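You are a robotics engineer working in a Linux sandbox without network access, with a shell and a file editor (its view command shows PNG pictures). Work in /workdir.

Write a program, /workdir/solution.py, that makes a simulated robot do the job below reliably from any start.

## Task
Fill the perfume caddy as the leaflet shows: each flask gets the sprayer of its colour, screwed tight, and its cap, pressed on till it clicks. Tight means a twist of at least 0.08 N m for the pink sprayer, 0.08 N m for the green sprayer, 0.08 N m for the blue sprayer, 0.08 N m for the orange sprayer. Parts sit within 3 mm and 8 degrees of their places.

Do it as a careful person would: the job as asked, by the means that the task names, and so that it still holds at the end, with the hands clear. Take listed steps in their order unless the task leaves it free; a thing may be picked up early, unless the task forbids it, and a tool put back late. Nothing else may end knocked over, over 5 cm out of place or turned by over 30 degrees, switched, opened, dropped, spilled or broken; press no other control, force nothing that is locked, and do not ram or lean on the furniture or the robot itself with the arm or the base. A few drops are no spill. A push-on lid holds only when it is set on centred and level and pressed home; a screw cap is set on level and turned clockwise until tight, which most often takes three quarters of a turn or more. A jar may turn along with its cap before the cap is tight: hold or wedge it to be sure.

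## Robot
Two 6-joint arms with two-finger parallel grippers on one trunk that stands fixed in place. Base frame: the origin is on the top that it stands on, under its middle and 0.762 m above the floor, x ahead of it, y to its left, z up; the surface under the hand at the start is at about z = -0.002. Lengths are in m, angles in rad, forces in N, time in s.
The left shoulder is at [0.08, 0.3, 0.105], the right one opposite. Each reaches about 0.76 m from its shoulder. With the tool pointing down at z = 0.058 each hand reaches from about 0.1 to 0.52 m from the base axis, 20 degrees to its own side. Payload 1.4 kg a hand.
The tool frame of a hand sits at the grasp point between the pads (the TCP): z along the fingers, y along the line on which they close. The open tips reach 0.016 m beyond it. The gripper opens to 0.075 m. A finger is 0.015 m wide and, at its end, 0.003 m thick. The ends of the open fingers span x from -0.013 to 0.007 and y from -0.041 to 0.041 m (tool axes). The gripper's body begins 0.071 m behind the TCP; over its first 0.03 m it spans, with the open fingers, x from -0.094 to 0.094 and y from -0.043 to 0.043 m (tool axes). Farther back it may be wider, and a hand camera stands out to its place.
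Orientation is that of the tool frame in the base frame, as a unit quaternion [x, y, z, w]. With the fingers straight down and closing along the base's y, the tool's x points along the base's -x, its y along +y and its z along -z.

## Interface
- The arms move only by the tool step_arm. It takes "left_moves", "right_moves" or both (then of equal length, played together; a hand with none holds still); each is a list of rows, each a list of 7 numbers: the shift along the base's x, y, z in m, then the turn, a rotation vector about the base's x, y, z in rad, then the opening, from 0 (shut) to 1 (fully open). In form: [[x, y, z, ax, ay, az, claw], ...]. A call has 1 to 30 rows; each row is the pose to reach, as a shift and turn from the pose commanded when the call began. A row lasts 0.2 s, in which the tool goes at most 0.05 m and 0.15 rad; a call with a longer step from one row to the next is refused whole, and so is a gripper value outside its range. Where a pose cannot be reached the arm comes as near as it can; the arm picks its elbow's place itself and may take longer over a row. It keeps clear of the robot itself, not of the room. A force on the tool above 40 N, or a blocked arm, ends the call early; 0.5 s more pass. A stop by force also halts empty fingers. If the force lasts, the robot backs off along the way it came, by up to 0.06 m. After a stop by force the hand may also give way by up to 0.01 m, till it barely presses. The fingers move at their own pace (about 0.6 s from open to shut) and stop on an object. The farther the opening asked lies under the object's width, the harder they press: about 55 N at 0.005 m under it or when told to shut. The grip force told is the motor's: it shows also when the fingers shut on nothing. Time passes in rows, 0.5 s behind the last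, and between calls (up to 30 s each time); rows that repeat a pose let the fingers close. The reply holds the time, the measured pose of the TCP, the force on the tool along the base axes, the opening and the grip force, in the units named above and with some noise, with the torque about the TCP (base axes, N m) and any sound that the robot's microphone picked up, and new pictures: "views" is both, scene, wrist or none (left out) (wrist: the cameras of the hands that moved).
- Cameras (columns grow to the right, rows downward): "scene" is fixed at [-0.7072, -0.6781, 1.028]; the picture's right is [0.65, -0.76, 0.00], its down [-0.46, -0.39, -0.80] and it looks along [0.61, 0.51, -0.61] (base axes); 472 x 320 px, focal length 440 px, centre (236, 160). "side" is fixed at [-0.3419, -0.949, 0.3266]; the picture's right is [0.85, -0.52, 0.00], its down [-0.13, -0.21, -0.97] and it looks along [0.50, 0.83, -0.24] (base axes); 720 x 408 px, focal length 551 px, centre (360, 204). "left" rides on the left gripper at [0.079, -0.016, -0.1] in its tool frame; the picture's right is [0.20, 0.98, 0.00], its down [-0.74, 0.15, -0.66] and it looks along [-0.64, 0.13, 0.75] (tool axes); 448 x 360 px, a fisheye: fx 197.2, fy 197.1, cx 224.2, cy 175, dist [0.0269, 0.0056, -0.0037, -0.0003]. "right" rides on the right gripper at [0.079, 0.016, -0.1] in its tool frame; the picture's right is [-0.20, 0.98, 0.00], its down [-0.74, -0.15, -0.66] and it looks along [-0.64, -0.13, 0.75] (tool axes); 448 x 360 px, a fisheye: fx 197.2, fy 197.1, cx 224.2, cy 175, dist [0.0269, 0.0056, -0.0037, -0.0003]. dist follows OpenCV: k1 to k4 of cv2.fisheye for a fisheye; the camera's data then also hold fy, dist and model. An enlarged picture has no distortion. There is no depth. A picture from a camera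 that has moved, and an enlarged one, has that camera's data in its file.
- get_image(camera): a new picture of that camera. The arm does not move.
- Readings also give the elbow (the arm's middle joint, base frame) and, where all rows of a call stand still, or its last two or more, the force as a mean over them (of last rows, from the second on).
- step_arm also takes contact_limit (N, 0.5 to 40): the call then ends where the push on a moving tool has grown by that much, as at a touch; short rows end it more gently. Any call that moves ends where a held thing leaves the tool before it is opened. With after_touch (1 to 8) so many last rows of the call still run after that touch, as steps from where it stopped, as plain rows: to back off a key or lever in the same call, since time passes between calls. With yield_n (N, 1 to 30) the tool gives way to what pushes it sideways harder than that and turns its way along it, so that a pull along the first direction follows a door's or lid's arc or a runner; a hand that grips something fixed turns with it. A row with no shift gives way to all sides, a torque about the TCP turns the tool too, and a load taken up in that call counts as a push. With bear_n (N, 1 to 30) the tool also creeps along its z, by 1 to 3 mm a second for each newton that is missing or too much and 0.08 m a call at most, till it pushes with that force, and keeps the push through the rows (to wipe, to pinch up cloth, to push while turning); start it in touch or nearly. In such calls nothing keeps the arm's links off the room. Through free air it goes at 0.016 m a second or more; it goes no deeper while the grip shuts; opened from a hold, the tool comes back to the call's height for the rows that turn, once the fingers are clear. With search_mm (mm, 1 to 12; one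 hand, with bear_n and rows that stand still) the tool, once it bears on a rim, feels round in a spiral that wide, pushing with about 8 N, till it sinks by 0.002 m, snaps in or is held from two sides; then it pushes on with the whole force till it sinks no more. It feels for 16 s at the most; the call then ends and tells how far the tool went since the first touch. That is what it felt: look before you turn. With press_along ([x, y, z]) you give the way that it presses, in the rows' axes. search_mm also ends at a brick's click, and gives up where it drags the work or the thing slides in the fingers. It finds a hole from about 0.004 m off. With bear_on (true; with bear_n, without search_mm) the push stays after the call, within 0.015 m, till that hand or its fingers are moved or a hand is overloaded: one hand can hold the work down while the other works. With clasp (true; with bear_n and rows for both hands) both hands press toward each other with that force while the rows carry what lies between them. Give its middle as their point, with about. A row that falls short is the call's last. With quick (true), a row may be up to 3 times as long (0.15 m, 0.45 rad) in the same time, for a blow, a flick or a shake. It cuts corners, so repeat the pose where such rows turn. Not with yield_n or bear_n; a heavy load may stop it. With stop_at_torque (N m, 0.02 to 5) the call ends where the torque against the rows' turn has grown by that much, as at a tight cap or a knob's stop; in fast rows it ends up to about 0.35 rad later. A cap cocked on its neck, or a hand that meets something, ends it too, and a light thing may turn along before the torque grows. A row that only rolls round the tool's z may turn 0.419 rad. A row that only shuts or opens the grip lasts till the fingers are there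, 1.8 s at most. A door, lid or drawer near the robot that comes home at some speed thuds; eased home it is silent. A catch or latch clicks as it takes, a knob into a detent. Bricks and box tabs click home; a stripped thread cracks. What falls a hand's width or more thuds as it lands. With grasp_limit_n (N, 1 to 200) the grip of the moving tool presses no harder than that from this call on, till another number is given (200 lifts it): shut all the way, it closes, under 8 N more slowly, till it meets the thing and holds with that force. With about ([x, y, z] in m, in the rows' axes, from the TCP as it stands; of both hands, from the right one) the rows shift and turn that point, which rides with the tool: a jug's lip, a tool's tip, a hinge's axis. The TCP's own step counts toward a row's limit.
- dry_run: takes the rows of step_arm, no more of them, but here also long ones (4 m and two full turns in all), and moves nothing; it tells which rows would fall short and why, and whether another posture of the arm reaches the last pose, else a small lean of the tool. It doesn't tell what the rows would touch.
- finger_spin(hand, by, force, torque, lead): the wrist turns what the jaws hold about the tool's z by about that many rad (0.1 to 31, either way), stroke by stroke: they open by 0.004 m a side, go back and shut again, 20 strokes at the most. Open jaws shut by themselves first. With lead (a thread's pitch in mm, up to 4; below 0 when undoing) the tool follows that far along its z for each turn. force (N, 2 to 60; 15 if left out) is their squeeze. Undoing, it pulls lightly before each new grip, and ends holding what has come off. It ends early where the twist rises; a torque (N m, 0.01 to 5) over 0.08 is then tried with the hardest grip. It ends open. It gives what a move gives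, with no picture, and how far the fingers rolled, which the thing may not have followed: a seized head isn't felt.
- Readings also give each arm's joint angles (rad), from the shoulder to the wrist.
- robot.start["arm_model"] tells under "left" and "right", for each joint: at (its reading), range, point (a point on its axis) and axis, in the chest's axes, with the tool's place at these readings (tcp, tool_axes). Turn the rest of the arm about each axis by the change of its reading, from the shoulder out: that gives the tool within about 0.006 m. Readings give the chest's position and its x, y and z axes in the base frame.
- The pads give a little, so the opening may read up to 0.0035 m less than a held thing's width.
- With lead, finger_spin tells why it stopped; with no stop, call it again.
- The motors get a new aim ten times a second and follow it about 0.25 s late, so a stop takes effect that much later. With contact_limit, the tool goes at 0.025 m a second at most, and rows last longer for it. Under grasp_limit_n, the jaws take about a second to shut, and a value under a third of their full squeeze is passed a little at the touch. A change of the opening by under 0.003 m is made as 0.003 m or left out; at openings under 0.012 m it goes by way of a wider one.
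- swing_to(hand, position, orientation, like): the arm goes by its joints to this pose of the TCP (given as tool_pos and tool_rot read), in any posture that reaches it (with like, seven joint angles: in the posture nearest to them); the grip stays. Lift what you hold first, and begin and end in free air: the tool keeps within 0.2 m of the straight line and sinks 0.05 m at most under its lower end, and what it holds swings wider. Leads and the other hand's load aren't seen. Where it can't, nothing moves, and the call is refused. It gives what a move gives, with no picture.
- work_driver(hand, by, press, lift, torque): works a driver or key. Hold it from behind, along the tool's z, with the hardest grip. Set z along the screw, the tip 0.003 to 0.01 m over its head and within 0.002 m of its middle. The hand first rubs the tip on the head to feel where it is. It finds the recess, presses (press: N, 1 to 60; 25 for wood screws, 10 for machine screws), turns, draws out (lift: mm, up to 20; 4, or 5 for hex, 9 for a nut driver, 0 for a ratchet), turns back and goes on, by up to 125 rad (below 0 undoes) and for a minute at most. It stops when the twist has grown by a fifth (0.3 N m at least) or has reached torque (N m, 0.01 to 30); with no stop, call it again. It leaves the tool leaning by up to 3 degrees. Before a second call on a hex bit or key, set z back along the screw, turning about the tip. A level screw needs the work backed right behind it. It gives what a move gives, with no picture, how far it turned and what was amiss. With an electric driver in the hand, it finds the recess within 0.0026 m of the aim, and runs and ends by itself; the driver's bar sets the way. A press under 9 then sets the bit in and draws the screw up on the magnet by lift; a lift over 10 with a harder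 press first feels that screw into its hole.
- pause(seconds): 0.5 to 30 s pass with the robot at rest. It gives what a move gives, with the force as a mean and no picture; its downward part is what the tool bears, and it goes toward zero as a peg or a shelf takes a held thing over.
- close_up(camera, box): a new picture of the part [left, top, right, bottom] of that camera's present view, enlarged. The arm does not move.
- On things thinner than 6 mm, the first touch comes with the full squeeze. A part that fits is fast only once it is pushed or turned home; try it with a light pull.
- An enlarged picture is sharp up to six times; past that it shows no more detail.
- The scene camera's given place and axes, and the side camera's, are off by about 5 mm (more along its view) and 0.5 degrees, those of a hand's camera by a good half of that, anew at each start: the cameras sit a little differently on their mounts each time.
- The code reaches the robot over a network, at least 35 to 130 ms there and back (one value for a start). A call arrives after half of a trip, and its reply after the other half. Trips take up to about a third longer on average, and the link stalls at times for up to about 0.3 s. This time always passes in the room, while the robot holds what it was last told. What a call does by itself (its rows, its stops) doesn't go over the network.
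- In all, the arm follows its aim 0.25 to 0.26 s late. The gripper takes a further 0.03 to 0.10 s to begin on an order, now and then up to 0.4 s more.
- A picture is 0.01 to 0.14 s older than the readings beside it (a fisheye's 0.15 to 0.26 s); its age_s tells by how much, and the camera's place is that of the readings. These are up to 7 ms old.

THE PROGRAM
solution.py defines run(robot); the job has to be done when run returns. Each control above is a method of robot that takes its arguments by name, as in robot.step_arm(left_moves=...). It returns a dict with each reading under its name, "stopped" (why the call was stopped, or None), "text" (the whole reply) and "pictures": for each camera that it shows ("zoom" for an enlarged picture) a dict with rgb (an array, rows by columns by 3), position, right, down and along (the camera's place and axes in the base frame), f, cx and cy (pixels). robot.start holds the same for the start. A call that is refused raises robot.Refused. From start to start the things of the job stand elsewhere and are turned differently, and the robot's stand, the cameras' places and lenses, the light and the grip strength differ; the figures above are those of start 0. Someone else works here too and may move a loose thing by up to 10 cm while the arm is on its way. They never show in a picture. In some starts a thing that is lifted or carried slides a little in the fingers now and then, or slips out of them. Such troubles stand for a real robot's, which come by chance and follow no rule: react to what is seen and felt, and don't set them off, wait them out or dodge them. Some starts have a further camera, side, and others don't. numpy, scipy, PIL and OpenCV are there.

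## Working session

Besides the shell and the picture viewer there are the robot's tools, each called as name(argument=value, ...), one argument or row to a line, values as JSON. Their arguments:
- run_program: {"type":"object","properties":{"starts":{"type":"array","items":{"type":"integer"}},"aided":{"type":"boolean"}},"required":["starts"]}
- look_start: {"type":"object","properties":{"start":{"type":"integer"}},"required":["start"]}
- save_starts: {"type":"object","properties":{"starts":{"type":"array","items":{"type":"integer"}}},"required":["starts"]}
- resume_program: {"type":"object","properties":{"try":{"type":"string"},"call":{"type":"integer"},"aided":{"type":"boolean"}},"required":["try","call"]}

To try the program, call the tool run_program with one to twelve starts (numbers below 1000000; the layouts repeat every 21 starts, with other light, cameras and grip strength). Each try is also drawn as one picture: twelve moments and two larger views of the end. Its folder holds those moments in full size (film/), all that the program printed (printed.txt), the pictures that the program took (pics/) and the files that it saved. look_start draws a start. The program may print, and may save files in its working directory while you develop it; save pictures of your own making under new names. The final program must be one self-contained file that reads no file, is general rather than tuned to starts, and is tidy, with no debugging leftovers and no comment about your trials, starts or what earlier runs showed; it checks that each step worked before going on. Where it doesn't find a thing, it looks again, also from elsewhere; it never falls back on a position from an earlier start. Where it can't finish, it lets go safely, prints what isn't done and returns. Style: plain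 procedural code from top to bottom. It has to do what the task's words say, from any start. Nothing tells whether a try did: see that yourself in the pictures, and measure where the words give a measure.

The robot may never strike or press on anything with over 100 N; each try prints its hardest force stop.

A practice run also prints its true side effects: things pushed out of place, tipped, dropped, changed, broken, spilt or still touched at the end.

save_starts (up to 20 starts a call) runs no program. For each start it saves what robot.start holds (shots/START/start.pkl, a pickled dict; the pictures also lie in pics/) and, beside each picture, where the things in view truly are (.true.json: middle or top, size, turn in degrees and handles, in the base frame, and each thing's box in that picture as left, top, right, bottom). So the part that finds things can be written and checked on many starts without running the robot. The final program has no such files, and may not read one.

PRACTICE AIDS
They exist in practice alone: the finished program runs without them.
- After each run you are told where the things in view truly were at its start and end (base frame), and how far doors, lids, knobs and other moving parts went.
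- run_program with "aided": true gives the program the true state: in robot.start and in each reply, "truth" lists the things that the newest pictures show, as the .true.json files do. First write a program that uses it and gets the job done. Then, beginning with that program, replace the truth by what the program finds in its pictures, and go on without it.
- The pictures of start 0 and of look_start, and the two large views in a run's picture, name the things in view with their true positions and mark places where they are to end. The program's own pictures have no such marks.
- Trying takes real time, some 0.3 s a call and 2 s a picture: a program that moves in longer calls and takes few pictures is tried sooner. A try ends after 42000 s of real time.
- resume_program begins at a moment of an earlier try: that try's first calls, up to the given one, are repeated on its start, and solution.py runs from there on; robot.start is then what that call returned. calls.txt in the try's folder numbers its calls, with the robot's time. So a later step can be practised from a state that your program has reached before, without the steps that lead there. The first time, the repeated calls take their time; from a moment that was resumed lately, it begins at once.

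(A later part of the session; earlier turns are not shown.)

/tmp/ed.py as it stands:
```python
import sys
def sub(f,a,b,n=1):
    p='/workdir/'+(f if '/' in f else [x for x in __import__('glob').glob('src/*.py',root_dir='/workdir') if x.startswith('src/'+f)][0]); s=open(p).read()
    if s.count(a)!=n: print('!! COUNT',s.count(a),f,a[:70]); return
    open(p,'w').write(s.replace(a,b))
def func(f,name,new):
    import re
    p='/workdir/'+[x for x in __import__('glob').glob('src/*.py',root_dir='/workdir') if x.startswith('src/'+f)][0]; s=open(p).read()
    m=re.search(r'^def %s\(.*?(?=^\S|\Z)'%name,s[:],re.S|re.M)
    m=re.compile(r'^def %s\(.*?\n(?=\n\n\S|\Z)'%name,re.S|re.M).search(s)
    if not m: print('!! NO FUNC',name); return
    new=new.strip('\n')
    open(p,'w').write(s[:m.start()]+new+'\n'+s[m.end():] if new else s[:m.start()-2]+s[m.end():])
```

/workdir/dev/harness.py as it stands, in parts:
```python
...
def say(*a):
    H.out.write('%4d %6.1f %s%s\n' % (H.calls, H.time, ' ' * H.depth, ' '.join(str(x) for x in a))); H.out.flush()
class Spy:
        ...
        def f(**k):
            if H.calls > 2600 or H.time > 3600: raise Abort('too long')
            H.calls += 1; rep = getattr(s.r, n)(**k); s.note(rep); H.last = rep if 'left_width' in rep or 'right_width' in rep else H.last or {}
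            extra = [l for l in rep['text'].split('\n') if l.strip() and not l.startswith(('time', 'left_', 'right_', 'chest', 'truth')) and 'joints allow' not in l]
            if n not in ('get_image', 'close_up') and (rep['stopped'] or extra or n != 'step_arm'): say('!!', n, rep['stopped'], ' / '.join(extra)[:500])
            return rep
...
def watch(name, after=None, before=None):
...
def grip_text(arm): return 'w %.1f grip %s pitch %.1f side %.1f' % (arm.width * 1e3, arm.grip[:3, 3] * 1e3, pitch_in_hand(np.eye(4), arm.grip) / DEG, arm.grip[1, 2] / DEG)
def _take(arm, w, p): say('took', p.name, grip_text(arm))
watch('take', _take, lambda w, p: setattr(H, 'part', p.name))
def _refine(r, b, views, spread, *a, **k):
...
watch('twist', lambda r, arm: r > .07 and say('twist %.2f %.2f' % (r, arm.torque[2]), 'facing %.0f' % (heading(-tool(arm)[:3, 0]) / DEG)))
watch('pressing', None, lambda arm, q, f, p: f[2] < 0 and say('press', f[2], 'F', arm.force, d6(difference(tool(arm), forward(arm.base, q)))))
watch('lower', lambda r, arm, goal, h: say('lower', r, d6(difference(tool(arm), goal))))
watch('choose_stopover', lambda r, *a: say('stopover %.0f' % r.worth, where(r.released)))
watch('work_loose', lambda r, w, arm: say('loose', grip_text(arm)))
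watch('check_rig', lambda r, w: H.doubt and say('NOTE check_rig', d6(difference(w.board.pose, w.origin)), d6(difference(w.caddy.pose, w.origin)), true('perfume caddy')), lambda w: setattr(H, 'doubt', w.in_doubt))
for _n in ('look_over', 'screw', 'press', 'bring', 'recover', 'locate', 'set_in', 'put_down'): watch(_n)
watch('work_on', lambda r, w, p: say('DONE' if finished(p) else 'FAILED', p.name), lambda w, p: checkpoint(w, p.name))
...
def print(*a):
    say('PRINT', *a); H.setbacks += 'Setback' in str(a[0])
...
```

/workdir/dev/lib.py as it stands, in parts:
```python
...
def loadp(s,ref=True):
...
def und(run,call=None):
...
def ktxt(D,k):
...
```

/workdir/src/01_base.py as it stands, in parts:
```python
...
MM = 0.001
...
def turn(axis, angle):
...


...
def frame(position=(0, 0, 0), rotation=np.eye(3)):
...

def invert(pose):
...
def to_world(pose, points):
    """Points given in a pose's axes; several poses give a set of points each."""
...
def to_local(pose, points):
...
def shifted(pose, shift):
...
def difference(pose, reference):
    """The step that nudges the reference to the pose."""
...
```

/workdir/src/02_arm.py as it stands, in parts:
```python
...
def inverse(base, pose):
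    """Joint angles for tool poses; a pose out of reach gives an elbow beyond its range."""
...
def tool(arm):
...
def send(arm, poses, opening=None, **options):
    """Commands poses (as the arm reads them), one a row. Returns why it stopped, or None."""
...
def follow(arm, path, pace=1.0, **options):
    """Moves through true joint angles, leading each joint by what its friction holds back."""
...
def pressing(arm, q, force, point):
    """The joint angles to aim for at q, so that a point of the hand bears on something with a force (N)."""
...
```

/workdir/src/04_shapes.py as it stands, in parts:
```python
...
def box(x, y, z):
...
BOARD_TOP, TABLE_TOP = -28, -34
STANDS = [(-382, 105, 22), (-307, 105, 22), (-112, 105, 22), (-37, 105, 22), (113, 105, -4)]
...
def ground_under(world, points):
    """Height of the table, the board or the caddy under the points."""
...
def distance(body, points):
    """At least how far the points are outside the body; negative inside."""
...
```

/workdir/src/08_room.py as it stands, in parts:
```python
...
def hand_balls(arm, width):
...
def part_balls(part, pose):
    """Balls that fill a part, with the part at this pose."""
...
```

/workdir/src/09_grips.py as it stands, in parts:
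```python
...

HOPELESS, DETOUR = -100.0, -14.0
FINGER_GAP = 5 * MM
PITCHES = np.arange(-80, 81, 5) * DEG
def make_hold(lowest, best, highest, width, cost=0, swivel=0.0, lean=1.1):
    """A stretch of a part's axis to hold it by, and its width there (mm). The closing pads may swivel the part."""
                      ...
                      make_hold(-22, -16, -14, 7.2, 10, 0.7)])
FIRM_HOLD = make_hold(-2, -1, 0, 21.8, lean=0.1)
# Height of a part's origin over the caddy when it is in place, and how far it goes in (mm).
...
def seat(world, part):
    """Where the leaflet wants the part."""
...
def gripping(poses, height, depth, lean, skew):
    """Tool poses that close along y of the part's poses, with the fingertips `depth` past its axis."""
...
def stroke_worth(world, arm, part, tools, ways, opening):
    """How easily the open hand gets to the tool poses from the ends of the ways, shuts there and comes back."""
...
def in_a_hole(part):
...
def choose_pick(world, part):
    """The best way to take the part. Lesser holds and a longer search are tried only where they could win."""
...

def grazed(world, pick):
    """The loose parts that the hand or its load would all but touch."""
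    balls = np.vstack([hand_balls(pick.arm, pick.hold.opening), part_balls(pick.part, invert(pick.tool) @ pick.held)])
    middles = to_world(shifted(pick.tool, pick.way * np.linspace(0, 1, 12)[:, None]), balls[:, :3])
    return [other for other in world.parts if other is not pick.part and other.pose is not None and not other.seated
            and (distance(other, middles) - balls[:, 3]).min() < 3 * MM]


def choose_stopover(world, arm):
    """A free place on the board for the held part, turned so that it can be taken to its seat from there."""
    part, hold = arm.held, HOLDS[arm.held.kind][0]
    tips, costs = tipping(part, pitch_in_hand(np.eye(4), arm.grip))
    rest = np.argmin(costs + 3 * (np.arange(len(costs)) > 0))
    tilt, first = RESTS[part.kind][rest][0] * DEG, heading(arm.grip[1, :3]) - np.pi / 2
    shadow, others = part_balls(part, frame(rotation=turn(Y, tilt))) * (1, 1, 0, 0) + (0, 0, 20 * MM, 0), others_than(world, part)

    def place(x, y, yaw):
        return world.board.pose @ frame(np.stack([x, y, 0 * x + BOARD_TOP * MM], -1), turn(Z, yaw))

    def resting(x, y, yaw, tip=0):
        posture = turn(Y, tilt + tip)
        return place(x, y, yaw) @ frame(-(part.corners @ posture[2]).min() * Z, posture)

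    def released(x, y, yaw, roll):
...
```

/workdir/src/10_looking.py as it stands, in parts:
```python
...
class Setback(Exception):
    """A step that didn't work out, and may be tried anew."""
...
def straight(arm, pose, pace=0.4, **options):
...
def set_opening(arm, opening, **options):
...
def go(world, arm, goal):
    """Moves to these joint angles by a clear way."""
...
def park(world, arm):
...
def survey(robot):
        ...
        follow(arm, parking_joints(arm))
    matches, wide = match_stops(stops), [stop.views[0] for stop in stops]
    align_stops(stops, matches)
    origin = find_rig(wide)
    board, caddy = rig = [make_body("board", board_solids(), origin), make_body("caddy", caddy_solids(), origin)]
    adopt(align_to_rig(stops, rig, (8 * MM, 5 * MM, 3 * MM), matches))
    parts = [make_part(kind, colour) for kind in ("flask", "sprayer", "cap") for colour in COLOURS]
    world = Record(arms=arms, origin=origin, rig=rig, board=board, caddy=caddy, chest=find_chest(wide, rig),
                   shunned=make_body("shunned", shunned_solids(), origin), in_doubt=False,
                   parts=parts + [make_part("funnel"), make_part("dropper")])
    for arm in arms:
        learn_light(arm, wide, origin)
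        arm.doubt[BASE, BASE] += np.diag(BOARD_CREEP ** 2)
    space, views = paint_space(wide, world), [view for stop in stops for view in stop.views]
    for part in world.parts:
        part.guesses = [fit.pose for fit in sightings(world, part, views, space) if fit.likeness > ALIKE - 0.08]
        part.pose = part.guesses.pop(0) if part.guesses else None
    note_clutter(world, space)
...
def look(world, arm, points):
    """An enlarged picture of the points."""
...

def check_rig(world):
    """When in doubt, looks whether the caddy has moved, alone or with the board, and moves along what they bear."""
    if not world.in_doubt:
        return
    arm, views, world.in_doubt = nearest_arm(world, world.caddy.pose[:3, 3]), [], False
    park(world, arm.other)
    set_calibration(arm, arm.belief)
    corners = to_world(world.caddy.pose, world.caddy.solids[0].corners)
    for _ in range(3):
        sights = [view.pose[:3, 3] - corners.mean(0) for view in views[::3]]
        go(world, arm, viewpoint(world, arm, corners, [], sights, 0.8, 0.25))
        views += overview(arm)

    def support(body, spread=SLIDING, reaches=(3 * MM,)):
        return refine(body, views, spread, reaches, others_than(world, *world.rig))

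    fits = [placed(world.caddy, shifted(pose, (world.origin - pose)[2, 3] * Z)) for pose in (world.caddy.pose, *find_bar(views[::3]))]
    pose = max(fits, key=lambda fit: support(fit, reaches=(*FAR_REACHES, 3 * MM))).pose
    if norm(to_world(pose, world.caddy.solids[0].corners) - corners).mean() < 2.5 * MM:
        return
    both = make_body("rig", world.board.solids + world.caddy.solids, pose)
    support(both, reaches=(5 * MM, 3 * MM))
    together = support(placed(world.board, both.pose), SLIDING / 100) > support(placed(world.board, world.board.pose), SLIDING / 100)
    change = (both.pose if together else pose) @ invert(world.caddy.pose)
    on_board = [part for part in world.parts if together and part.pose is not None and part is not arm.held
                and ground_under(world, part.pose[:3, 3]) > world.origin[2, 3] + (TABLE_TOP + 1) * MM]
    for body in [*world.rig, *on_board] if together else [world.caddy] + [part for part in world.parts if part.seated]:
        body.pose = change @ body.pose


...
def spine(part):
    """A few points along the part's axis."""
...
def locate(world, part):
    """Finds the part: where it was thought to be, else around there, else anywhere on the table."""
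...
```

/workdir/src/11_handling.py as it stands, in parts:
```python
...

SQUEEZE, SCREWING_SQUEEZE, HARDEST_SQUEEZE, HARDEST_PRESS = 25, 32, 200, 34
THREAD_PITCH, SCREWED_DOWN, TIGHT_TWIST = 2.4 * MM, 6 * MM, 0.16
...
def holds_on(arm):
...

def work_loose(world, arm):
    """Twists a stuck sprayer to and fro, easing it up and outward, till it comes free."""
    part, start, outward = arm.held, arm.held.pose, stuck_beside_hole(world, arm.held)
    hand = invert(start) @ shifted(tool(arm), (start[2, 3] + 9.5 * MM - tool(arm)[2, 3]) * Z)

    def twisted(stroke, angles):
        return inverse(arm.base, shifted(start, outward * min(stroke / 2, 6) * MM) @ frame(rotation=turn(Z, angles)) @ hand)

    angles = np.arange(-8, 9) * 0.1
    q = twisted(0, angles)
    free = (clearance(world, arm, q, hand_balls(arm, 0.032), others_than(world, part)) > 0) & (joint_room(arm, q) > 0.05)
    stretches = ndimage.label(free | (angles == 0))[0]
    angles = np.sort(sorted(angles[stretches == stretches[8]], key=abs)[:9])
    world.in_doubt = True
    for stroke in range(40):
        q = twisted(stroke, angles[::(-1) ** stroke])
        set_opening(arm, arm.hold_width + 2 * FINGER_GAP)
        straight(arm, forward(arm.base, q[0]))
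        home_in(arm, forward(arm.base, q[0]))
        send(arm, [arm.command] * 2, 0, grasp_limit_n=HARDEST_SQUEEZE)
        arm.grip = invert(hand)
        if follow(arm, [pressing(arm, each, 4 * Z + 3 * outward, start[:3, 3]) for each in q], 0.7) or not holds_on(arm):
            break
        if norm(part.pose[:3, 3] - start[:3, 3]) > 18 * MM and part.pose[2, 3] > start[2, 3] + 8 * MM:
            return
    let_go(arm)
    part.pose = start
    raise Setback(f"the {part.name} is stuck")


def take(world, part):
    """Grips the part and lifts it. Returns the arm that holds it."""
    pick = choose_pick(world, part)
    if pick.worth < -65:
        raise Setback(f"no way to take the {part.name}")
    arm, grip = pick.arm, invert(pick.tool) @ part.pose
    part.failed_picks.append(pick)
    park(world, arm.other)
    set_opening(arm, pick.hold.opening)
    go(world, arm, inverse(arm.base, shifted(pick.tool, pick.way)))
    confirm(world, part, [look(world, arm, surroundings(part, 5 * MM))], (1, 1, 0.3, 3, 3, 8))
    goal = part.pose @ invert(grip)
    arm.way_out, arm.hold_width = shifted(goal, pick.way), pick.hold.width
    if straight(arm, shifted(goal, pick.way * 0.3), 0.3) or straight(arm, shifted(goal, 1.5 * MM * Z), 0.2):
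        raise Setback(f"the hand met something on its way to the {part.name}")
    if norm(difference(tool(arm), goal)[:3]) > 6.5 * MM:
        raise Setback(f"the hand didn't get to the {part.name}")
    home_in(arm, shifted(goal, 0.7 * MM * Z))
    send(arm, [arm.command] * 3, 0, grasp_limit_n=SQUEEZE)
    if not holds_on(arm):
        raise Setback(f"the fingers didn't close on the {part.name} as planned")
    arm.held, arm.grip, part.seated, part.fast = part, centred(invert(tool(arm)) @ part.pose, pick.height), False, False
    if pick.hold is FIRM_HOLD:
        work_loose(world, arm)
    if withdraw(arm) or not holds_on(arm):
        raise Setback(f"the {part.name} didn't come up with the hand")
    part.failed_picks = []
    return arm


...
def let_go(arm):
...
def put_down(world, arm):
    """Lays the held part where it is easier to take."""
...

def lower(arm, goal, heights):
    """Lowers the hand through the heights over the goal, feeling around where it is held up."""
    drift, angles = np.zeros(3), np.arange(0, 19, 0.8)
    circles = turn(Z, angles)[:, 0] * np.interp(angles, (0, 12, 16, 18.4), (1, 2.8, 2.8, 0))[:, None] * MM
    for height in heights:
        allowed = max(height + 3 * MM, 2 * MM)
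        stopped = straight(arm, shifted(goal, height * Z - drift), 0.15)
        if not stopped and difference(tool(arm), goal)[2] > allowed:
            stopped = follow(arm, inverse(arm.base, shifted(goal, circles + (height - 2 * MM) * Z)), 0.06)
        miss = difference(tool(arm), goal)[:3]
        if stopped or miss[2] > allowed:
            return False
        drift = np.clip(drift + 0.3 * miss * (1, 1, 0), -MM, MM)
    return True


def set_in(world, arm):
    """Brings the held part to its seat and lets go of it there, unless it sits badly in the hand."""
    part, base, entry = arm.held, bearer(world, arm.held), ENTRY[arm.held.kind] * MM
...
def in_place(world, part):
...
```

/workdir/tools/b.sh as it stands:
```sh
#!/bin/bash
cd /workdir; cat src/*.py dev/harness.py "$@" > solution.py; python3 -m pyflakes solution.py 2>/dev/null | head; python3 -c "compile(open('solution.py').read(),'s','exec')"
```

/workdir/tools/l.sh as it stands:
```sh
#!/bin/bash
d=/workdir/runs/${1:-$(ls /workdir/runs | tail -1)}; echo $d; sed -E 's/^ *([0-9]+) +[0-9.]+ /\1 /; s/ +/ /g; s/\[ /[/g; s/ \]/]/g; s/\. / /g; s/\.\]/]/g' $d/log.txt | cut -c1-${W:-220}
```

```bash
cd /workdir && python3 - <<'E'
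exec(open('/workdir/tools/ed.py').read())
sub('09','FIRM_HOLD = make_hold(-2, -1, 0, 21.8, lean=0.1)','FIRM_HOLD = make_hold(-1, 0, 1, 21.8, lean=0.55)')
func('09','grazed','''
def grazed(world, pick):
    """The loose parts that the hand, or the part as it comes up, would all but touch."""
    tools = shifted(pick.tool, pick.way * np.linspace(0, 1, 12)[:, None])
    hand, load = hand_balls(pick.arm, pick.hold.opening), part_balls(pick.part, invert(pick.tool) @ pick.held)

    def rooms(other, balls):
        return (distance(other, to_world(tools, balls[:, :3])) - balls[:, 3]).min(1)

    return [other for other in world.parts if other is not pick.part and other.pose is not None and not other.seated
            and (rooms(other, hand).min() < 3 * MM or rooms(other, load).min() < min(3 * MM, rooms(other, load)[0] - MM))]


def choose_handhold(world):
    """The best way to hold the board by one of its middle stands."""
    stands = world.board.pose @ frame(np.multiply(STANDS[2:4], MM)[:, None, None], turn(Z, np.arange(4) * np.pi / 2)[:, None])
    leans = np.linspace(-0.6, 0.6, 7)
    tools = gripping(stands, -8 * MM, 6 * MM, leans, 0 * leans).reshape(-1, 4, 4)
    options = [Record(arm=arm, tool=pose, worth=worth) for arm in world.arms
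               for pose, worth in zip(tools, sum(stroke_worth(world, arm, None, shifted(tools, start), way, 0.048) for start, way in (
                   (0 * Z, 0.03 * Z), (0.02 * Z, -BOARD_DRAW * world.board.pose[:3, 1]))))]
    return max(options, key=lambda option: option.worth)
''')
sub('09','FINGER_GAP = 5 * MM','FINGER_GAP, BOARD_DRAW = 5 * MM, 0.03')
func('11','lower','''
def lower(arm, goal, heights):
    """Lowers the hand through the heights over the goal. Where it is held up, it tries again a little to the side."""
    drift, count = np.zeros(3), np.arange(10)
    for height in heights:
        for aside in turn(Z, 2.4 * count)[:, 0] * np.sqrt(count)[:, None] * 0.8 * MM:
            if aside.any():
                straight(arm, shifted(goal, (difference(tool(arm), goal)[2] + 3 * MM) * Z + aside - drift), 0.15)
            if straight(arm, shifted(goal, height * Z + aside - drift), 0.15):
                return False
            miss = difference(tool(arm), goal)[:3]
            if miss[2] < max(height + 3 * MM, 2 * MM):
                break
        else:
            return False
        drift = np.clip(drift + 0.3 * (miss - aside) * (1, 1, 0), -MM, MM)
    return True
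''')
sub('11','def work_loose(world, arm):','def work_loose(world, arm, goal):')
sub('11','hand = invert(start) @ shifted(tool(arm), (start[2, 3] + 9.5 * MM - tool(arm)[2, 3]) * Z)','hand = invert(start) @ goal')
sub('11','work_loose(world, arm)\n','work_loose(world, arm, goal)\n')
sub('11','''def take(world, part):
    """Grips the part and lifts it. Returns the arm that holds it."""
    pick = choose_pick(world, part)
    if pick.worth < -65:
        raise Setback(f"no way to take the {part.name}")
    arm, grip = pick.arm, invert(pick.tool) @ part.pose
''','''def take(world, pick):
    """Grips a part and lifts it. Returns the arm that holds it."""
    part, arm, grip = pick.part, pick.arm, invert(pick.tool) @ pick.part.pose
''')
func('11','bring','''
def make_room(world):
    """Draws the board a little away from the chest, by one of its stands."""
    hold, way, force, drawn = choose_handhold(world), -world.board.pose[:3, 1], 3.0, 0.0
    arm, world.room_made = hold.arm, True
    if hold.worth < -30:
        raise Setback("no way to hold the board")
    park(world, arm.other)
    set_opening(arm, 0.042)
    go(world, arm, inverse(arm.base, shifted(hold.tool, 0.03 * Z)))
    look(world, arm, hold.tool[:3, 3] + box(*[(-0.04, 0.04)] * 3))
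    arm.way_out, arm.hold_width, world.in_doubt = tool(arm), 0.028, True
    if straight(arm, hold.tool, 0.2) or send(arm, [arm.command] * 3, 0, grasp_limit_n=HARDEST_SQUEEZE) or not holds_on(arm):
        raise Setback("the fingers didn't close on the stand")
    while drawn < BOARD_DRAW - 3 * MM and force < HARDEST_PULL:
        goal = shifted(hold.tool, (drawn + 3 * MM) * way)
        if follow(arm, pressing(arm, inverse(arm.base, goal), force * way, goal[:3, 3]), 0.1):
            break
        before, drawn = drawn, difference(tool(arm), hold.tool)[:3] @ way
        force += drawn < before + 1.5 * MM
    move_rig(world, frame(drawn * way), True)
    straight(arm, shifted(hold.tool, drawn * way), 0.2)
    arm.way_out = shifted(hold.tool, drawn * way + 0.03 * Z)
    let_go(arm)
    check_rig(world, 0)


def clear_the_way(world, part, pick):
    """Moves the board or a neighbour if it hems the part in. Tells whether it did."""
    behind_stands = to_local(world.board.pose, spine(part))[:, 1].max() > 0.09 and distance(world.chest, spine(part)).min() < 0.07
    if behind_stands and not world.room_made and (pick.worth < TIGHT or len(part.failed_picks) > 1 and not in_a_hole(part)):
        make_room(world)
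        return True
    for other in grazed(world, pick) if pick.worth > HOPELESS else []:
        locate(world, other)
        instead = choose_pick(world, other)
        if instead.worth > TIGHT and not grazed(world, instead):
            put_down(world, take(world, instead))
            return True
    return False


def bring(world, part):
    """Takes the part to its seat, by way of the board where it has to be gripped anew."""
    for _ in range(6):
        locate(world, part)
        part.seated = in_place(world, part)
        if part.seated:
            return
        for other in world.parts:
            if other.missed > 1 and other.pose is not None:
                locate(world, other)
        pick = choose_pick(world, part)
        if clear_the_way(world, part, pick):
            continue
        if pick.worth < BLOCKED:
            raise Setback(f"no way to take the {part.name}")
        arm = take(world, pick)
        check_rig(world)
        if not set_in(world, arm):
            put_down(world, arm)
    raise Setback(f"the {part.name} didn't get into its place")
''')
sub('09','HOPELESS, DETOUR = -100.0, -14.0','HOPELESS, BLOCKED, TIGHT, DETOUR = -100.0, -65.0, -52.0, -14.0')
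sub('11','SQUEEZE, SCREWING_SQUEEZE, HARDEST_SQUEEZE, HARDEST_PRESS = 25, 32, 200, 34','SQUEEZE, SCREWING_SQUEEZE, HARDEST_SQUEEZE, HARDEST_PRESS, HARDEST_PULL = 25, 32, 200, 34, 22')
sub('10','def check_rig(world):','''def move_rig(world, change, with_board):
    """Notes that the caddy has moved, alone or with the board, and with them what they bear."""
    on_board = [part for part in world.parts if part.pose is not None and all(part is not arm.held for arm in world.arms)
                and ground_under(world, part.pose[:3, 3]) > world.origin[2, 3] + (TABLE_TOP + 1) * MM]
    for body in [*world.rig, *on_board] if with_board else [world.caddy] + [part for part in on_board if part.seated]:
        body.pose = change @ body.pose


def check_rig(world, tolerance=2.5 * MM):''')
sub('10','"""When in doubt, looks whether the caddy has moved, alone or with the board, and moves along what they bear."""','"""When in doubt, looks whether the caddy or the board has moved."""')
sub('10','- corners).mean() < 2.5 * MM:','- corners).mean() < tolerance:')
sub('10','''    change = (both.pose if together else pose) @ invert(world.caddy.pose)
    on_board = [part for part in world.parts if together and part.pose is not None and part is not arm.held
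                and ground_under(world, part.pose[:3, 3]) > world.origin[2, 3] + (TABLE_TOP + 1) * MM]
    for body in [*world.rig, *on_board] if together else [world.caddy] + [part for part in world.parts if part.seated]:
        body.pose = change @ body.pose
''','''    move_rig(world, (both.pose if together else pose) @ invert(world.caddy.pose), together)
''')
sub('10','in_doubt=False,\n','in_doubt=False, room_made=False,\n')
sub('dev/harness.py',"def _take(arm, w, p): say('took', p.name, grip_text(arm))","def _take(arm, w, k): say('took', k.part.name, grip_text(arm))")
sub('dev/harness.py',"lambda w, p: setattr(H, 'part', p.name))","lambda w, k: setattr(H, 'part', k.part.name))")
sub('dev/harness.py',"lambda r, w, arm: say('loose'","lambda r, w, arm, g: say('loose'")
sub('dev/harness.py',"watch('check_rig', lambda r, w: H","watch('check_rig', lambda r, w, *a: H")
sub('dev/harness.py',"lambda w: setattr(H, 'doubt'","lambda w, *a: setattr(H, 'doubt'")
sub('dev/harness.py',"f[2] < 0 and say('press', f[2],","f[2] < 1 and say('press', f,")
sub('dev/harness.py',"for _n in ('look_over',","watch('clear_the_way', lambda r, w, p, k: r and say('NOTE cleared the way for', p.name))\nfor _n in ('make_room', 'look_over',")
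E
cat > /tmp/t.py <<'E'
exec(open('/workdir/dev/lib.py').read())
D=und('028_start6',631); p=D.parts[6]; print(ktxt(D,choose_pick(D,p)))
for s in (1,10,18,19,8,5):
    D=loadp(s); D.arms[0].other,D.arms[1].other=D.arms[::-1]
    for p in D.parts[:6 if s!=8 else 13]: p.pose=seat(D,p); p.seated=True
    h=choose_handhold(D); print(s,h.arm.name,h.worth,to_local(D.board.pose,h.tool[:3,3]),h.tool[:3,2],h.tool[:3,1])
for s,n in ((8,7),(9,4),(15,3),(15,4)):
    D=loadp(s); D.arms[0].other,D.arms[1].other=D.arms[::-1]
    for p in D.parts[:n]: p.pose=seat(D,p); p.seated=True
    k=choose_pick(D,D.parts[n]); print(s,k.part.name,ktxt(D,k))
    for o in grazed(D,k): kk=choose_pick(D,o); print('   ',o.name,ktxt(D,kk),[x.name for x in grazed(D,kk)])
E
python3 /tmp/t.py
```

```text
r-6 w22 c5.4 h0 l-32 sk0 sw0
1 left -4.505695777959851 [-0.11  0.1   0.02] [ 0.56 -0.06 -0.83] [0.11 0.99 0.  ]
10 left -5.415899041517457 [-0.11  0.1   0.02] [ 0.56  0.04 -0.83] [-0.07  1.    0.  ]
18 left -11.554608400314331 [-0.04  0.11  0.02] [-0.04 -0.56 -0.83] [ 1.   -0.08  0.  ]
19 left -4.302031359289295 [-0.11  0.1   0.02] [ 0.56 -0.04 -0.83] [0.07 1.   0.  ]
8 left -8.66863494362958 [-0.04  0.11  0.02] [ 0.01 -0.39 -0.92] [1.   0.04 0.  ]
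5 left -11.21946619864998 [-0.04  0.11  0.02] [-0.05 -0.56 -0.83] [ 1.   -0.09  0.  ]
8 orange sprayer l-27 w3 c2.9 h-51 l-43 sk-1 sw0
    dropper r-8 w13 c6.3 h18 l22 sk-7 sw0 []
9 pink sprayer l-16 w22 c7.0 h5 l6 sk0 sw0
15 orange flask r-15 w28 c7.0 h14 l-28 sk0 sw0
15 pink sprayer r-13 w13 c3.1 h18 l-46 sk-0 sw0
```

run_program(
  starts=[6,19,8,3,18,0],
  aided=true,
)

```text
start 6: the program ran to its end; ended at 2054 s after 1455 calls; force stops 0; side effects: none; picture: runs/032_start6/film.png
truly, at the start (base frame, m): pink scent flask middle [0.377, 0.31, 0.033], turned 24.0 degrees; green scent flask middle [0.32, 0.169, 0.033], turned -123.0 degrees; blue scent flask middle [0.43, -0.375, 0.033], turned -144.0 degrees; orange scent flask middle [0.239, -0.379, 0.033], turned 5.0 degrees; little funnel middle [0.445, -0.308, 0.017], turned 111.0 degrees; dropper middle [0.238, -0.316, 0.025], turned -179.0 degrees; pink sprayer middle [0.317, 0.314, 0.009], turned -81.0 degrees; pink flask cap middle [0.284, 0.24, 0.012], turned 36.0 degrees; green sprayer middle [0.231, 0.165, 0.009], turned 24.0 degrees; green flask cap middle [0.441, 0.307, 0.012], turned 177.0 degrees; blue sprayer middle [0.42, -0.04, 0.042], turned 175.0 degrees; blue flask cap middle [0.288, -0.36, 0.012], turned -171.0 degrees; orange sprayer middle [0.385, -0.066, 0.009], turned -17.0 degrees; orange flask cap middle [0.337, -0.402, 0.012], turned 142.0 degrees; nail polish cap middle [0.513, 0.253, 0.038], turned -93.0 degrees; nail polish bottle middle [0.513, 0.253, 0.016], turned -93.0 degrees
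truly, at the end (base frame, m): pink scent flask middle [0.306, -0.037, 0.039], turned -3.0 degrees; green scent flask middle [0.307, -0.097, 0.039], turned 178.0 degrees; blue scent flask middle [0.307, -0.157, 0.039], turned -2.0 degrees; orange scent flask middle [0.308, -0.217, 0.039], turned 88.0 degrees; little funnel middle [0.287, -0.276, 0.045], turned -175.0 degrees; dropper middle [0.333, -0.275, 0.032], turned -115.0 degrees; pink sprayer middle [0.306, -0.037, 0.055], turned -86.0 degrees; pink flask cap middle [0.306, -0.037, 0.093], turned 29.0 degrees; green sprayer middle [0.307, -0.097, 0.055], turned -114.0 degrees; green flask cap middle [0.307, -0.097, 0.093], turned 171.0 degrees; blue sprayer middle [0.307, -0.157, 0.055], turned -87.0 degrees; blue flask cap middle [0.307, -0.157, 0.093], turned -173.0 degrees; orange sprayer middle [0.308, -0.217, 0.055], turned -39.0 degrees; orange flask cap middle [0.308, -0.217, 0.093], turned -123.0 degrees; face wash tube cap middle [0.258, -0.513, 0.025], turned 88.0 degrees; checked cloth middle [0.32, 0.48, -0.004], its own corners [[0.219, 0.367, -0.004], [0.425, 0.371, -0.004], [0.417, 0.585, -0.002], [0.209, 0.578, -0.005]], 98% lying open
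truly, parts that move: upper vanity chest drawer slides from 0 (shut) to 150 (open) mm: 0 at the start, 0 to 0 on the way, 0 at the end
setbacks 0 unfinished []

start 19: the program ran to its end; ended at 2129 s after 1372 calls; force stops 0; side effects: none; picture: runs/032_start19/film.png
truly, at the start (base frame, m): pink scent flask middle [0.224, 0.154, 0.034], turned -117.0 degrees; green scent flask middle [0.28, 0.14, 0.034], turned 132.0 degrees; blue scent flask middle [0.318, -0.44, 0.034], turned -44.0 degrees; orange scent flask middle [0.446, -0.417, 0.008], turned 69.0 degrees; little funnel middle [0.406, -0.185, 0.018], turned 99.0 degrees; dropper middle [0.349, -0.18, 0.026], turned -178.0 degrees; pink sprayer middle [0.456, 0.28, 0.01], turned -28.0 degrees; pink flask cap middle [0.235, 0.298, 0.013], turned -119.0 degrees; green sprayer middle [0.255, 0.221, 0.01], turned 78.0 degrees; green flask cap middle [0.362, 0.3, 0.013], turned 169.0 degrees; blue sprayer middle [0.424, -0.085, 0.01], turned -49.0 degrees; blue flask cap middle [0.393, -0.479, 0.013], turned 46.0 degrees; orange sprayer middle [0.349, -0.118, 0.01], turned -44.0 degrees; orange flask cap middle [0.218, -0.444, 0.013], turned 1.0 degrees; nail polish cap middle [0.526, 0.293, 0.039], turned -88.0 degrees; nail polish cap middle [0.51, 0.214, 0.039], turned -97.0 degrees
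truly, at the end (base frame, m): pink scent flask middle [0.258, -0.054, 0.04], turned 177.0 degrees; green scent flask middle [0.256, -0.114, 0.04], turned 87.0 degrees; blue scent flask middle [0.254, -0.174, 0.04], turned 85.0 degrees; orange scent flask middle [0.252, -0.234, 0.04], turned 175.0 degrees; little funnel middle [0.231, -0.291, 0.046], turned -94.0 degrees; dropper middle [0.275, -0.292, 0.033], turned 150.0 degrees; pink sprayer middle [0.258, -0.054, 0.056], turned 142.0 degrees; pink flask cap middle [0.258, -0.054, 0.094], turned -95.0 degrees; green sprayer middle [0.256, -0.114, 0.056], turned -107.0 degrees; green flask cap middle [0.256, -0.114, 0.094], turned -9.0 degrees; blue sprayer middle [0.254, -0.174, 0.056], turned 77.0 degrees; blue flask cap middle [0.254, -0.174, 0.094], turned -131.0 degrees; orange sprayer middle [0.252, -0.234, 0.056], turned -121.0 degrees; orange flask cap middle [0.252, -0.234, 0.094], turned 90.0 degrees; face wash tube cap middle [0.192, -0.528, 0.025], turned 84.0 degrees; face wash tube middle [0.273, -0.537, 0.01], turned 84.0 degrees
truly, parts that move: upper vanity chest drawer slides from 0 (shut) to 150 (open) mm: 0 at the start, 0 to 0 on the way, 0 at the end
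setbacks 0 unfinished []

start 8: the program ran to its end; ended at 2233 s after 1419 calls; force stops 0; side effects: none; picture: runs/032_start8/film.png
truly, at the start (base frame, m): pink scent flask middle [0.216, 0.165, 0.04], turned 133.0 degrees; green scent flask middle [0.304, 0.316, 0.04], turned -15.0 degrees; blue scent flask middle [0.31, -0.377, 0.04], turned 171.0 degrees; orange scent flask middle [0.38, -0.355, 0.04], turned 66.0 degrees; little funnel middle [0.387, -0.166, 0.024], turned -45.0 degrees; dropper middle [0.407, -0.071, 0.032], turned 25.0 degrees; pink sprayer middle [0.185, 0.229, 0.016], turned 161.0 degrees; pink flask cap middle [0.323, 0.182, 0.02], turned -177.0 degrees; green sprayer middle [0.398, 0.301, 0.016], turned -122.0 degrees; green flask cap middle [0.391, 0.242, 0.02], turned 54.0 degrees; blue sprayer middle [0.363, -0.292, 0.016], turned -91.0 degrees; blue flask cap middle [0.249, -0.387, 0.02], turned 105.0 degrees; orange sprayer middle [0.389, -0.029, 0.016], turned 14.0 degrees; orange flask cap middle [0.2, -0.37, 0.02], turned -170.0 degrees; nail polish cap middle [0.462, 0.268, 0.045], turned -91.0 degrees; nail polish cap middle [0.47, 0.348, 0.045], turned -82.0 degrees
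truly, at the end (base frame, m): pink scent flask middle [0.263, -0.023, 0.046], turned 89.0 degrees; green scent flask middle [0.265, -0.083, 0.046], turned -91.0 degrees; blue scent flask middle [0.266, -0.143, 0.046], turned 179.0 degrees; orange scent flask middle [0.268, -0.203, 0.046], turned 89.0 degrees; little funnel middle [0.25, -0.261, 0.052], turned 82.0 degrees; dropper middle [0.296, -0.259, 0.039], turned 172.0 degrees; pink sprayer middle [0.263, -0.023, 0.062], turned -129.0 degrees; pink flask cap middle [0.263, -0.023, 0.1], turned 92.0 degrees; green sprayer middle [0.265, -0.083, 0.062], turned -104.0 degrees; green flask cap middle [0.265, -0.083, 0.1], turned -61.0 degrees; blue sprayer middle [0.266, -0.143, 0.062], turned -101.0 degrees; blue flask cap middle [0.266, -0.143, 0.1], turned -136.0 degrees; orange sprayer middle [0.268, -0.203, 0.062], turned -127.0 degrees; orange flask cap middle [0.268, -0.203, 0.1], turned -78.0 degrees; face wash tube cap middle [0.224, -0.504, 0.032], turned 90.0 degrees; checked cloth middle [0.265, 0.491, 0.003], its own corners [[0.166, 0.376, 0.004], [0.372, 0.384, 0.004], [0.359, 0.598, 0.005], [0.151, 0.586, 0.003]], 98% lying open
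truly, parts that move: upper vanity chest drawer slides from 0 (shut) to 150 (open) mm: 0 at the start, 0 to 0 on the way, 0 at the end; lower vanity chest drawer slides from 0 (shut) to 150 (open) mm: 0 at the start, 0 to 0 on the way, 0 at the end
setbacks 1 unfinished []

start 3: the program ran to its end; ended at 1955 s after 1294 calls; force stops 0; side effects: none; picture: runs/032_start3/film.png
truly, at the start (base frame, m): pink scent flask middle [0.236, 0.145, 0.037], turned -102.0 degrees; green scent flask middle [0.291, 0.178, 0.037], turned -157.0 degrees; blue scent flask middle [0.321, -0.405, 0.037], turned -46.0 degrees; orange scent flask middle [0.376, -0.359, 0.037], turned 171.0 degrees; little funnel middle [0.451, -0.335, 0.021], turned -115.0 degrees; dropper middle [0.438, -0.2, 0.03], turned 51.0 degrees; pink sprayer middle [0.374, 0.162, 0.014], turned 150.0 degrees; pink flask cap middle [0.259, 0.249, 0.017], turned -48.0 degrees; green sprayer middle [0.344, 0.207, 0.014], turned 160.0 degrees; green flask cap middle [0.367, 0.276, 0.017], turned 89.0 degrees; blue sprayer middle [0.39, -0.091, 0.014], turned -92.0 degrees; blue flask cap middle [0.246, -0.369, 0.017], turned 87.0 degrees; orange sprayer middle [0.434, -0.14, 0.014], turned 120.0 degrees; orange flask cap middle [0.451, -0.395, 0.017], turned 174.0 degrees; nail polish cap middle [0.508, 0.25, 0.042], turned -92.0 degrees; nail polish cap middle [0.516, 0.33, 0.042], turned -83.0 degrees
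truly, at the end (base frame, m): pink scent flask middle [0.305, -0.039, 0.043], turned 180.0 degrees; green scent flask middle [0.306, -0.099, 0.043], turned 179.0 degrees; blue scent flask middle [0.307, -0.159, 0.043], turned 88.0 degrees; orange scent flask middle [0.308, -0.219, 0.043], turned -91.0 degrees; little funnel middle [0.289, -0.277, 0.049], turned -97.0 degrees; dropper middle [0.334, -0.276, 0.037], turned -137.0 degrees; pink sprayer middle [0.305, -0.039, 0.059], turned -102.0 degrees; pink flask cap middle [0.305, -0.039, 0.097], turned -15.0 degrees; green sprayer middle [0.306, -0.099, 0.059], turned -94.0 degrees; green flask cap middle [0.306, -0.099, 0.097], turned -5.0 degrees; blue sprayer middle [0.307, -0.159, 0.059], turned -117.0 degrees; blue flask cap middle [0.307, -0.159, 0.097], turned -146.0 degrees; orange sprayer middle [0.308, -0.219, 0.059], turned -9.0 degrees; orange flask cap middle [0.308, -0.219, 0.097], turned -149.0 degrees; face wash tube cap middle [0.261, -0.519, 0.029], turned 89.0 degrees; checked cloth middle [0.313, 0.475, 0.0], its own corners [[0.212, 0.361, 0.001], [0.418, 0.367, 0.001], [0.409, 0.581, 0.003], [0.201, 0.572, 0.0]], 98% lying open
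setbacks 0 unfinished []

start 18: the program ran to its end; ended at 2191 s after 1401 calls; force stops 0; side effects: none; picture: runs/032_start18/film.png
truly, at the start (base frame, m): pink scent flask middle [0.238, 0.115, 0.032], turned -102.0 degrees; green scent flask middle [0.322, 0.129, 0.032], turned 2.0 degrees; blue scent flask middle [0.294, -0.47, 0.032], turned -95.0 degrees; orange scent flask middle [0.32, -0.411, 0.032], turned -63.0 degrees; little funnel middle [0.393, -0.232, 0.016], turned -95.0 degrees; dropper middle [0.217, -0.357, 0.024], turned -11.0 degrees; pink sprayer middle [0.515, 0.298, 0.002], turned -165.0 degrees; pink flask cap middle [0.282, 0.268, 0.012], turned 157.0 degrees; green sprayer middle [0.386, 0.298, 0.008], turned 65.0 degrees; green flask cap middle [0.366, 0.238, 0.012], turned -77.0 degrees; blue sprayer middle [0.431, -0.186, 0.002], turned 79.0 degrees; blue flask cap middle [0.241, -0.458, 0.012], turned -44.0 degrees; orange sprayer middle [0.426, -0.284, 0.008], turned -25.0 degrees; orange flask cap middle [0.425, -0.472, 0.009], turned -123.0 degrees; perfume caddy middle [0.291, -0.186, 0.015], turned -95.0 degrees; nail polish cap middle [0.547, 0.278, 0.037], turned -89.0 degrees
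truly, at the end (base frame, m): pink scent flask middle [0.3, -0.069, 0.038], turned 173.0 degrees; green scent flask middle [0.295, -0.129, 0.038], turned -7.0 degrees; blue scent flask middle [0.29, -0.188, 0.038], turned -7.0 degrees; orange scent flask middle [0.285, -0.248, 0.038], turned 84.0 degrees; little funnel middle [0.261, -0.305, 0.044], turned -82.0 degrees; dropper middle [0.306, -0.307, 0.031], turned 69.0 degrees; pink sprayer middle [0.3, -0.069, 0.054], turned -29.0 degrees; pink flask cap middle [0.3, -0.069, 0.092], turned 47.0 degrees; green sprayer middle [0.295, -0.129, 0.054], turned -106.0 degrees; green flask cap middle [0.295, -0.129, 0.092], turned -141.0 degrees; blue sprayer middle [0.29, -0.188, 0.054], turned -95.0 degrees; blue flask cap middle [0.29, -0.188, 0.092], turned -22.0 degrees; orange sprayer middle [0.285, -0.248, 0.054], turned -132.0 degrees; orange flask cap middle [0.285, -0.248, 0.092], turned -51.0 degrees; face wash tube cap middle [0.209, -0.542, 0.024], turned 83.0 degrees; face wash tube middle [0.29, -0.552, 0.008], turned 83.0 degrees
truly, parts that move: upper vanity chest drawer slides from 0 (shut) to 150 (open) mm: 0 at the start, 0 to 0 on the way, -0 at the end
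setbacks 0 unfinished []

start 0: the program ran to its end; ended at 1959 s after 1310 calls; force stops 0; side effects: none; picture: runs/032_start0/film.png
truly, at the start (base frame, m): pink scent flask middle [0.311, 0.293, 0.038], turned 40.0 degrees; green scent flask middle [0.28, 0.167, 0.038], turned -23.0 degrees; blue scent flask middle [0.432, -0.437, 0.038], turned -158.0 degrees; orange scent flask middle [0.262, -0.395, 0.038], turned -132.0 degrees; little funnel middle [0.457, -0.231, 0.019], turned 124.0 degrees; dropper middle [0.278, -0.338, 0.03], turned -47.0 degrees; pink sprayer middle [0.262, 0.29, 0.014], turned -156.0 degrees; pink flask cap middle [0.406, 0.298, 0.017], turned 74.0 degrees; green sprayer middle [0.239, 0.214, 0.014], turned -109.0 degrees; green flask cap middle [0.431, 0.239, 0.017], turned -92.0 degrees; blue sprayer middle [0.395, -0.09, 0.014], turned 123.0 degrees; blue flask cap middle [0.318, -0.383, 0.017], turned -69.0 degrees; orange sprayer middle [0.373, -0.046, 0.014], turned -178.0 degrees; orange flask cap middle [0.254, -0.454, 0.017], turned -147.0 degrees; lipstick stand middle [0.55, -0.256, 0.013], turned 91.0 degrees; perfume caddy middle [0.299, -0.155, 0.021], turned -89.0 degrees
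truly, at the end (base frame, m): pink scent flask middle [0.296, -0.037, 0.044], turned -90.0 degrees; green scent flask middle [0.298, -0.098, 0.044], turned -91.0 degrees; blue scent flask middle [0.299, -0.158, 0.044], turned -2.0 degrees; orange scent flask middle [0.3, -0.218, 0.044], turned -1.0 degrees; little funnel middle [0.283, -0.276, 0.05], turned -155.0 degrees; dropper middle [0.327, -0.275, 0.037], turned -14.0 degrees; pink sprayer middle [0.296, -0.037, 0.06], turned -136.0 degrees; pink flask cap middle [0.296, -0.037, 0.098], turned -19.0 degrees; green sprayer middle [0.298, -0.098, 0.06], turned -103.0 degrees; green flask cap middle [0.298, -0.098, 0.098], turned -140.0 degrees; blue sprayer middle [0.299, -0.158, 0.06], turned -83.0 degrees; blue flask cap middle [0.299, -0.158, 0.098], turned -19.0 degrees; orange sprayer middle [0.3, -0.218, 0.06], turned -129.0 degrees; orange flask cap middle [0.3, -0.218, 0.098], turned -174.0 degrees; face wash tube cap middle [0.255, -0.518, 0.03], turned 89.0 degrees; checked cloth middle [0.301, 0.477, 0.001], its own corners [[0.201, 0.362, 0.001], [0.407, 0.369, 0.001], [0.396, 0.583, 0.003], [0.188, 0.572, 0.0]], 98% lying open
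truly, parts that move: upper vanity chest drawer slides from 0 (shut) to 150 (open) mm: 0 at the start, 0 to 0 on the way, 0 at the end
setbacks 0 unfinished []
```

```bash
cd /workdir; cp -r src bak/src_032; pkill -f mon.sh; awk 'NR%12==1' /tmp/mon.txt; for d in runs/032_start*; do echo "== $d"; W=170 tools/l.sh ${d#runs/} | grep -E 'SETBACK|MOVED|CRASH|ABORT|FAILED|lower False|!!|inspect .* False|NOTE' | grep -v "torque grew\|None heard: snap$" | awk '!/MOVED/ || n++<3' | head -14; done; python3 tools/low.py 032
```

```text
== runs/032_start0
== runs/032_start18
293 MOVED blue cap since 292 [275 -29.1 -13.5] tilt 0 -> TRUE@293 [235.5 -76.2 -13.5] tilt 0 yaw -44.0
715 inspect blue cap False 0.12 [284.4 -16.1 -9.7] tilt 17.7 head -92 mid [284.4 -16.1 -9.5] TRUE@715 [235.5 -76.2 -13.5] tilt 0 yaw -44.0
== runs/032_start19
658 MOVED pink flask since 657 [-117.3 0.5 12.5] tilt 0 -> TRUE@658 [-116.6 -9.5 12.5] tilt 0 yaw 174.0
658 MOVED green flask since 657 [-57.1 -0.1 12.5] tilt 0 -> TRUE@658 [-56.6 -8.1 12.5] tilt 0 yaw 83.0
658 MOVED blue flask since 657 [3 0.2 12.5] tilt 0 -> TRUE@658 [3.6 -7.8 12.5] tilt 0 yaw 87.0
682 NOTE check_rig [-17.7 -0.1 0][0 -0 2.5] [-17.7 -0.1 0][0 -0 2.5] TRUE@682 [1.3 -18 -10.5] tilt 0 yaw -92.0
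682 NOTE cleared the way for blue sprayer
== runs/032_start3
== runs/032_start6
447 MOVED pink sprayer since 446 [-116 -1.2 31.5] tilt 3 -> TRUE@447 [-116 1.8 31.5] tilt 0 yaw -44.0
451 MOVED pink sprayer since 450 [-115 1.8 31.5] tilt 2 -> TRUE@451 [-116 -1.2 31.5] tilt 3 yaw -114.0
465 MOVED pink sprayer since 464 [-116 -1.2 30.5] tilt 3 -> TRUE@465 [-117 1.8 29.5] tilt 0 yaw 116.0
796 NOTE check_rig [-0 -2.7 0][-0 0 0] [-0 -2.7 0][-0 0 0] TRUE@796 [3 -1 -10.5] tilt 0 yaw -90.0
== runs/032_start8
755 NOTE cleared the way for orange sprayer
1252 !! step_arm stopped in row 6 (right hand): the held thing left the tool; the commanded pose is now the measured one stopped in row 6 (right hand): the held thing lef
1252 SETBACK in take : the dropper didn't come up with the hand
1272 NOTE check_rig [0 0 0][0 0 0] [-0 0 0][-0 -0 -0] TRUE@1272 [0 0 -10.5] tilt 0 yaw -88.0
032_start0 363 pink sprayer p-56.3 extra 0 n 8 [-0.5 -0. 2. ][  lower True [-0.1 -0.5 -0. ][ 0
032_start19 1092 green cap p-20.8 extra 0 n 8 [-1.3 -0.6 1.3][  lower True [-0.3 -1.5 -0.7][ 0
032_start6 832 blue sprayer p-29.2 extra 0 n 20 [0.1 0.1 2.7][-0.1 lower True [0.1 2.1 0.7][-0.1 
032_start8 954 pink cap p-20.6 extra 0 n 8 [-1.5 -0.9 2.7][- lower True [-0.6 -1.9 0.7][-0awk: fatal: cannot open file `/tmp/mon.txt' for reading: No such file or directory
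```

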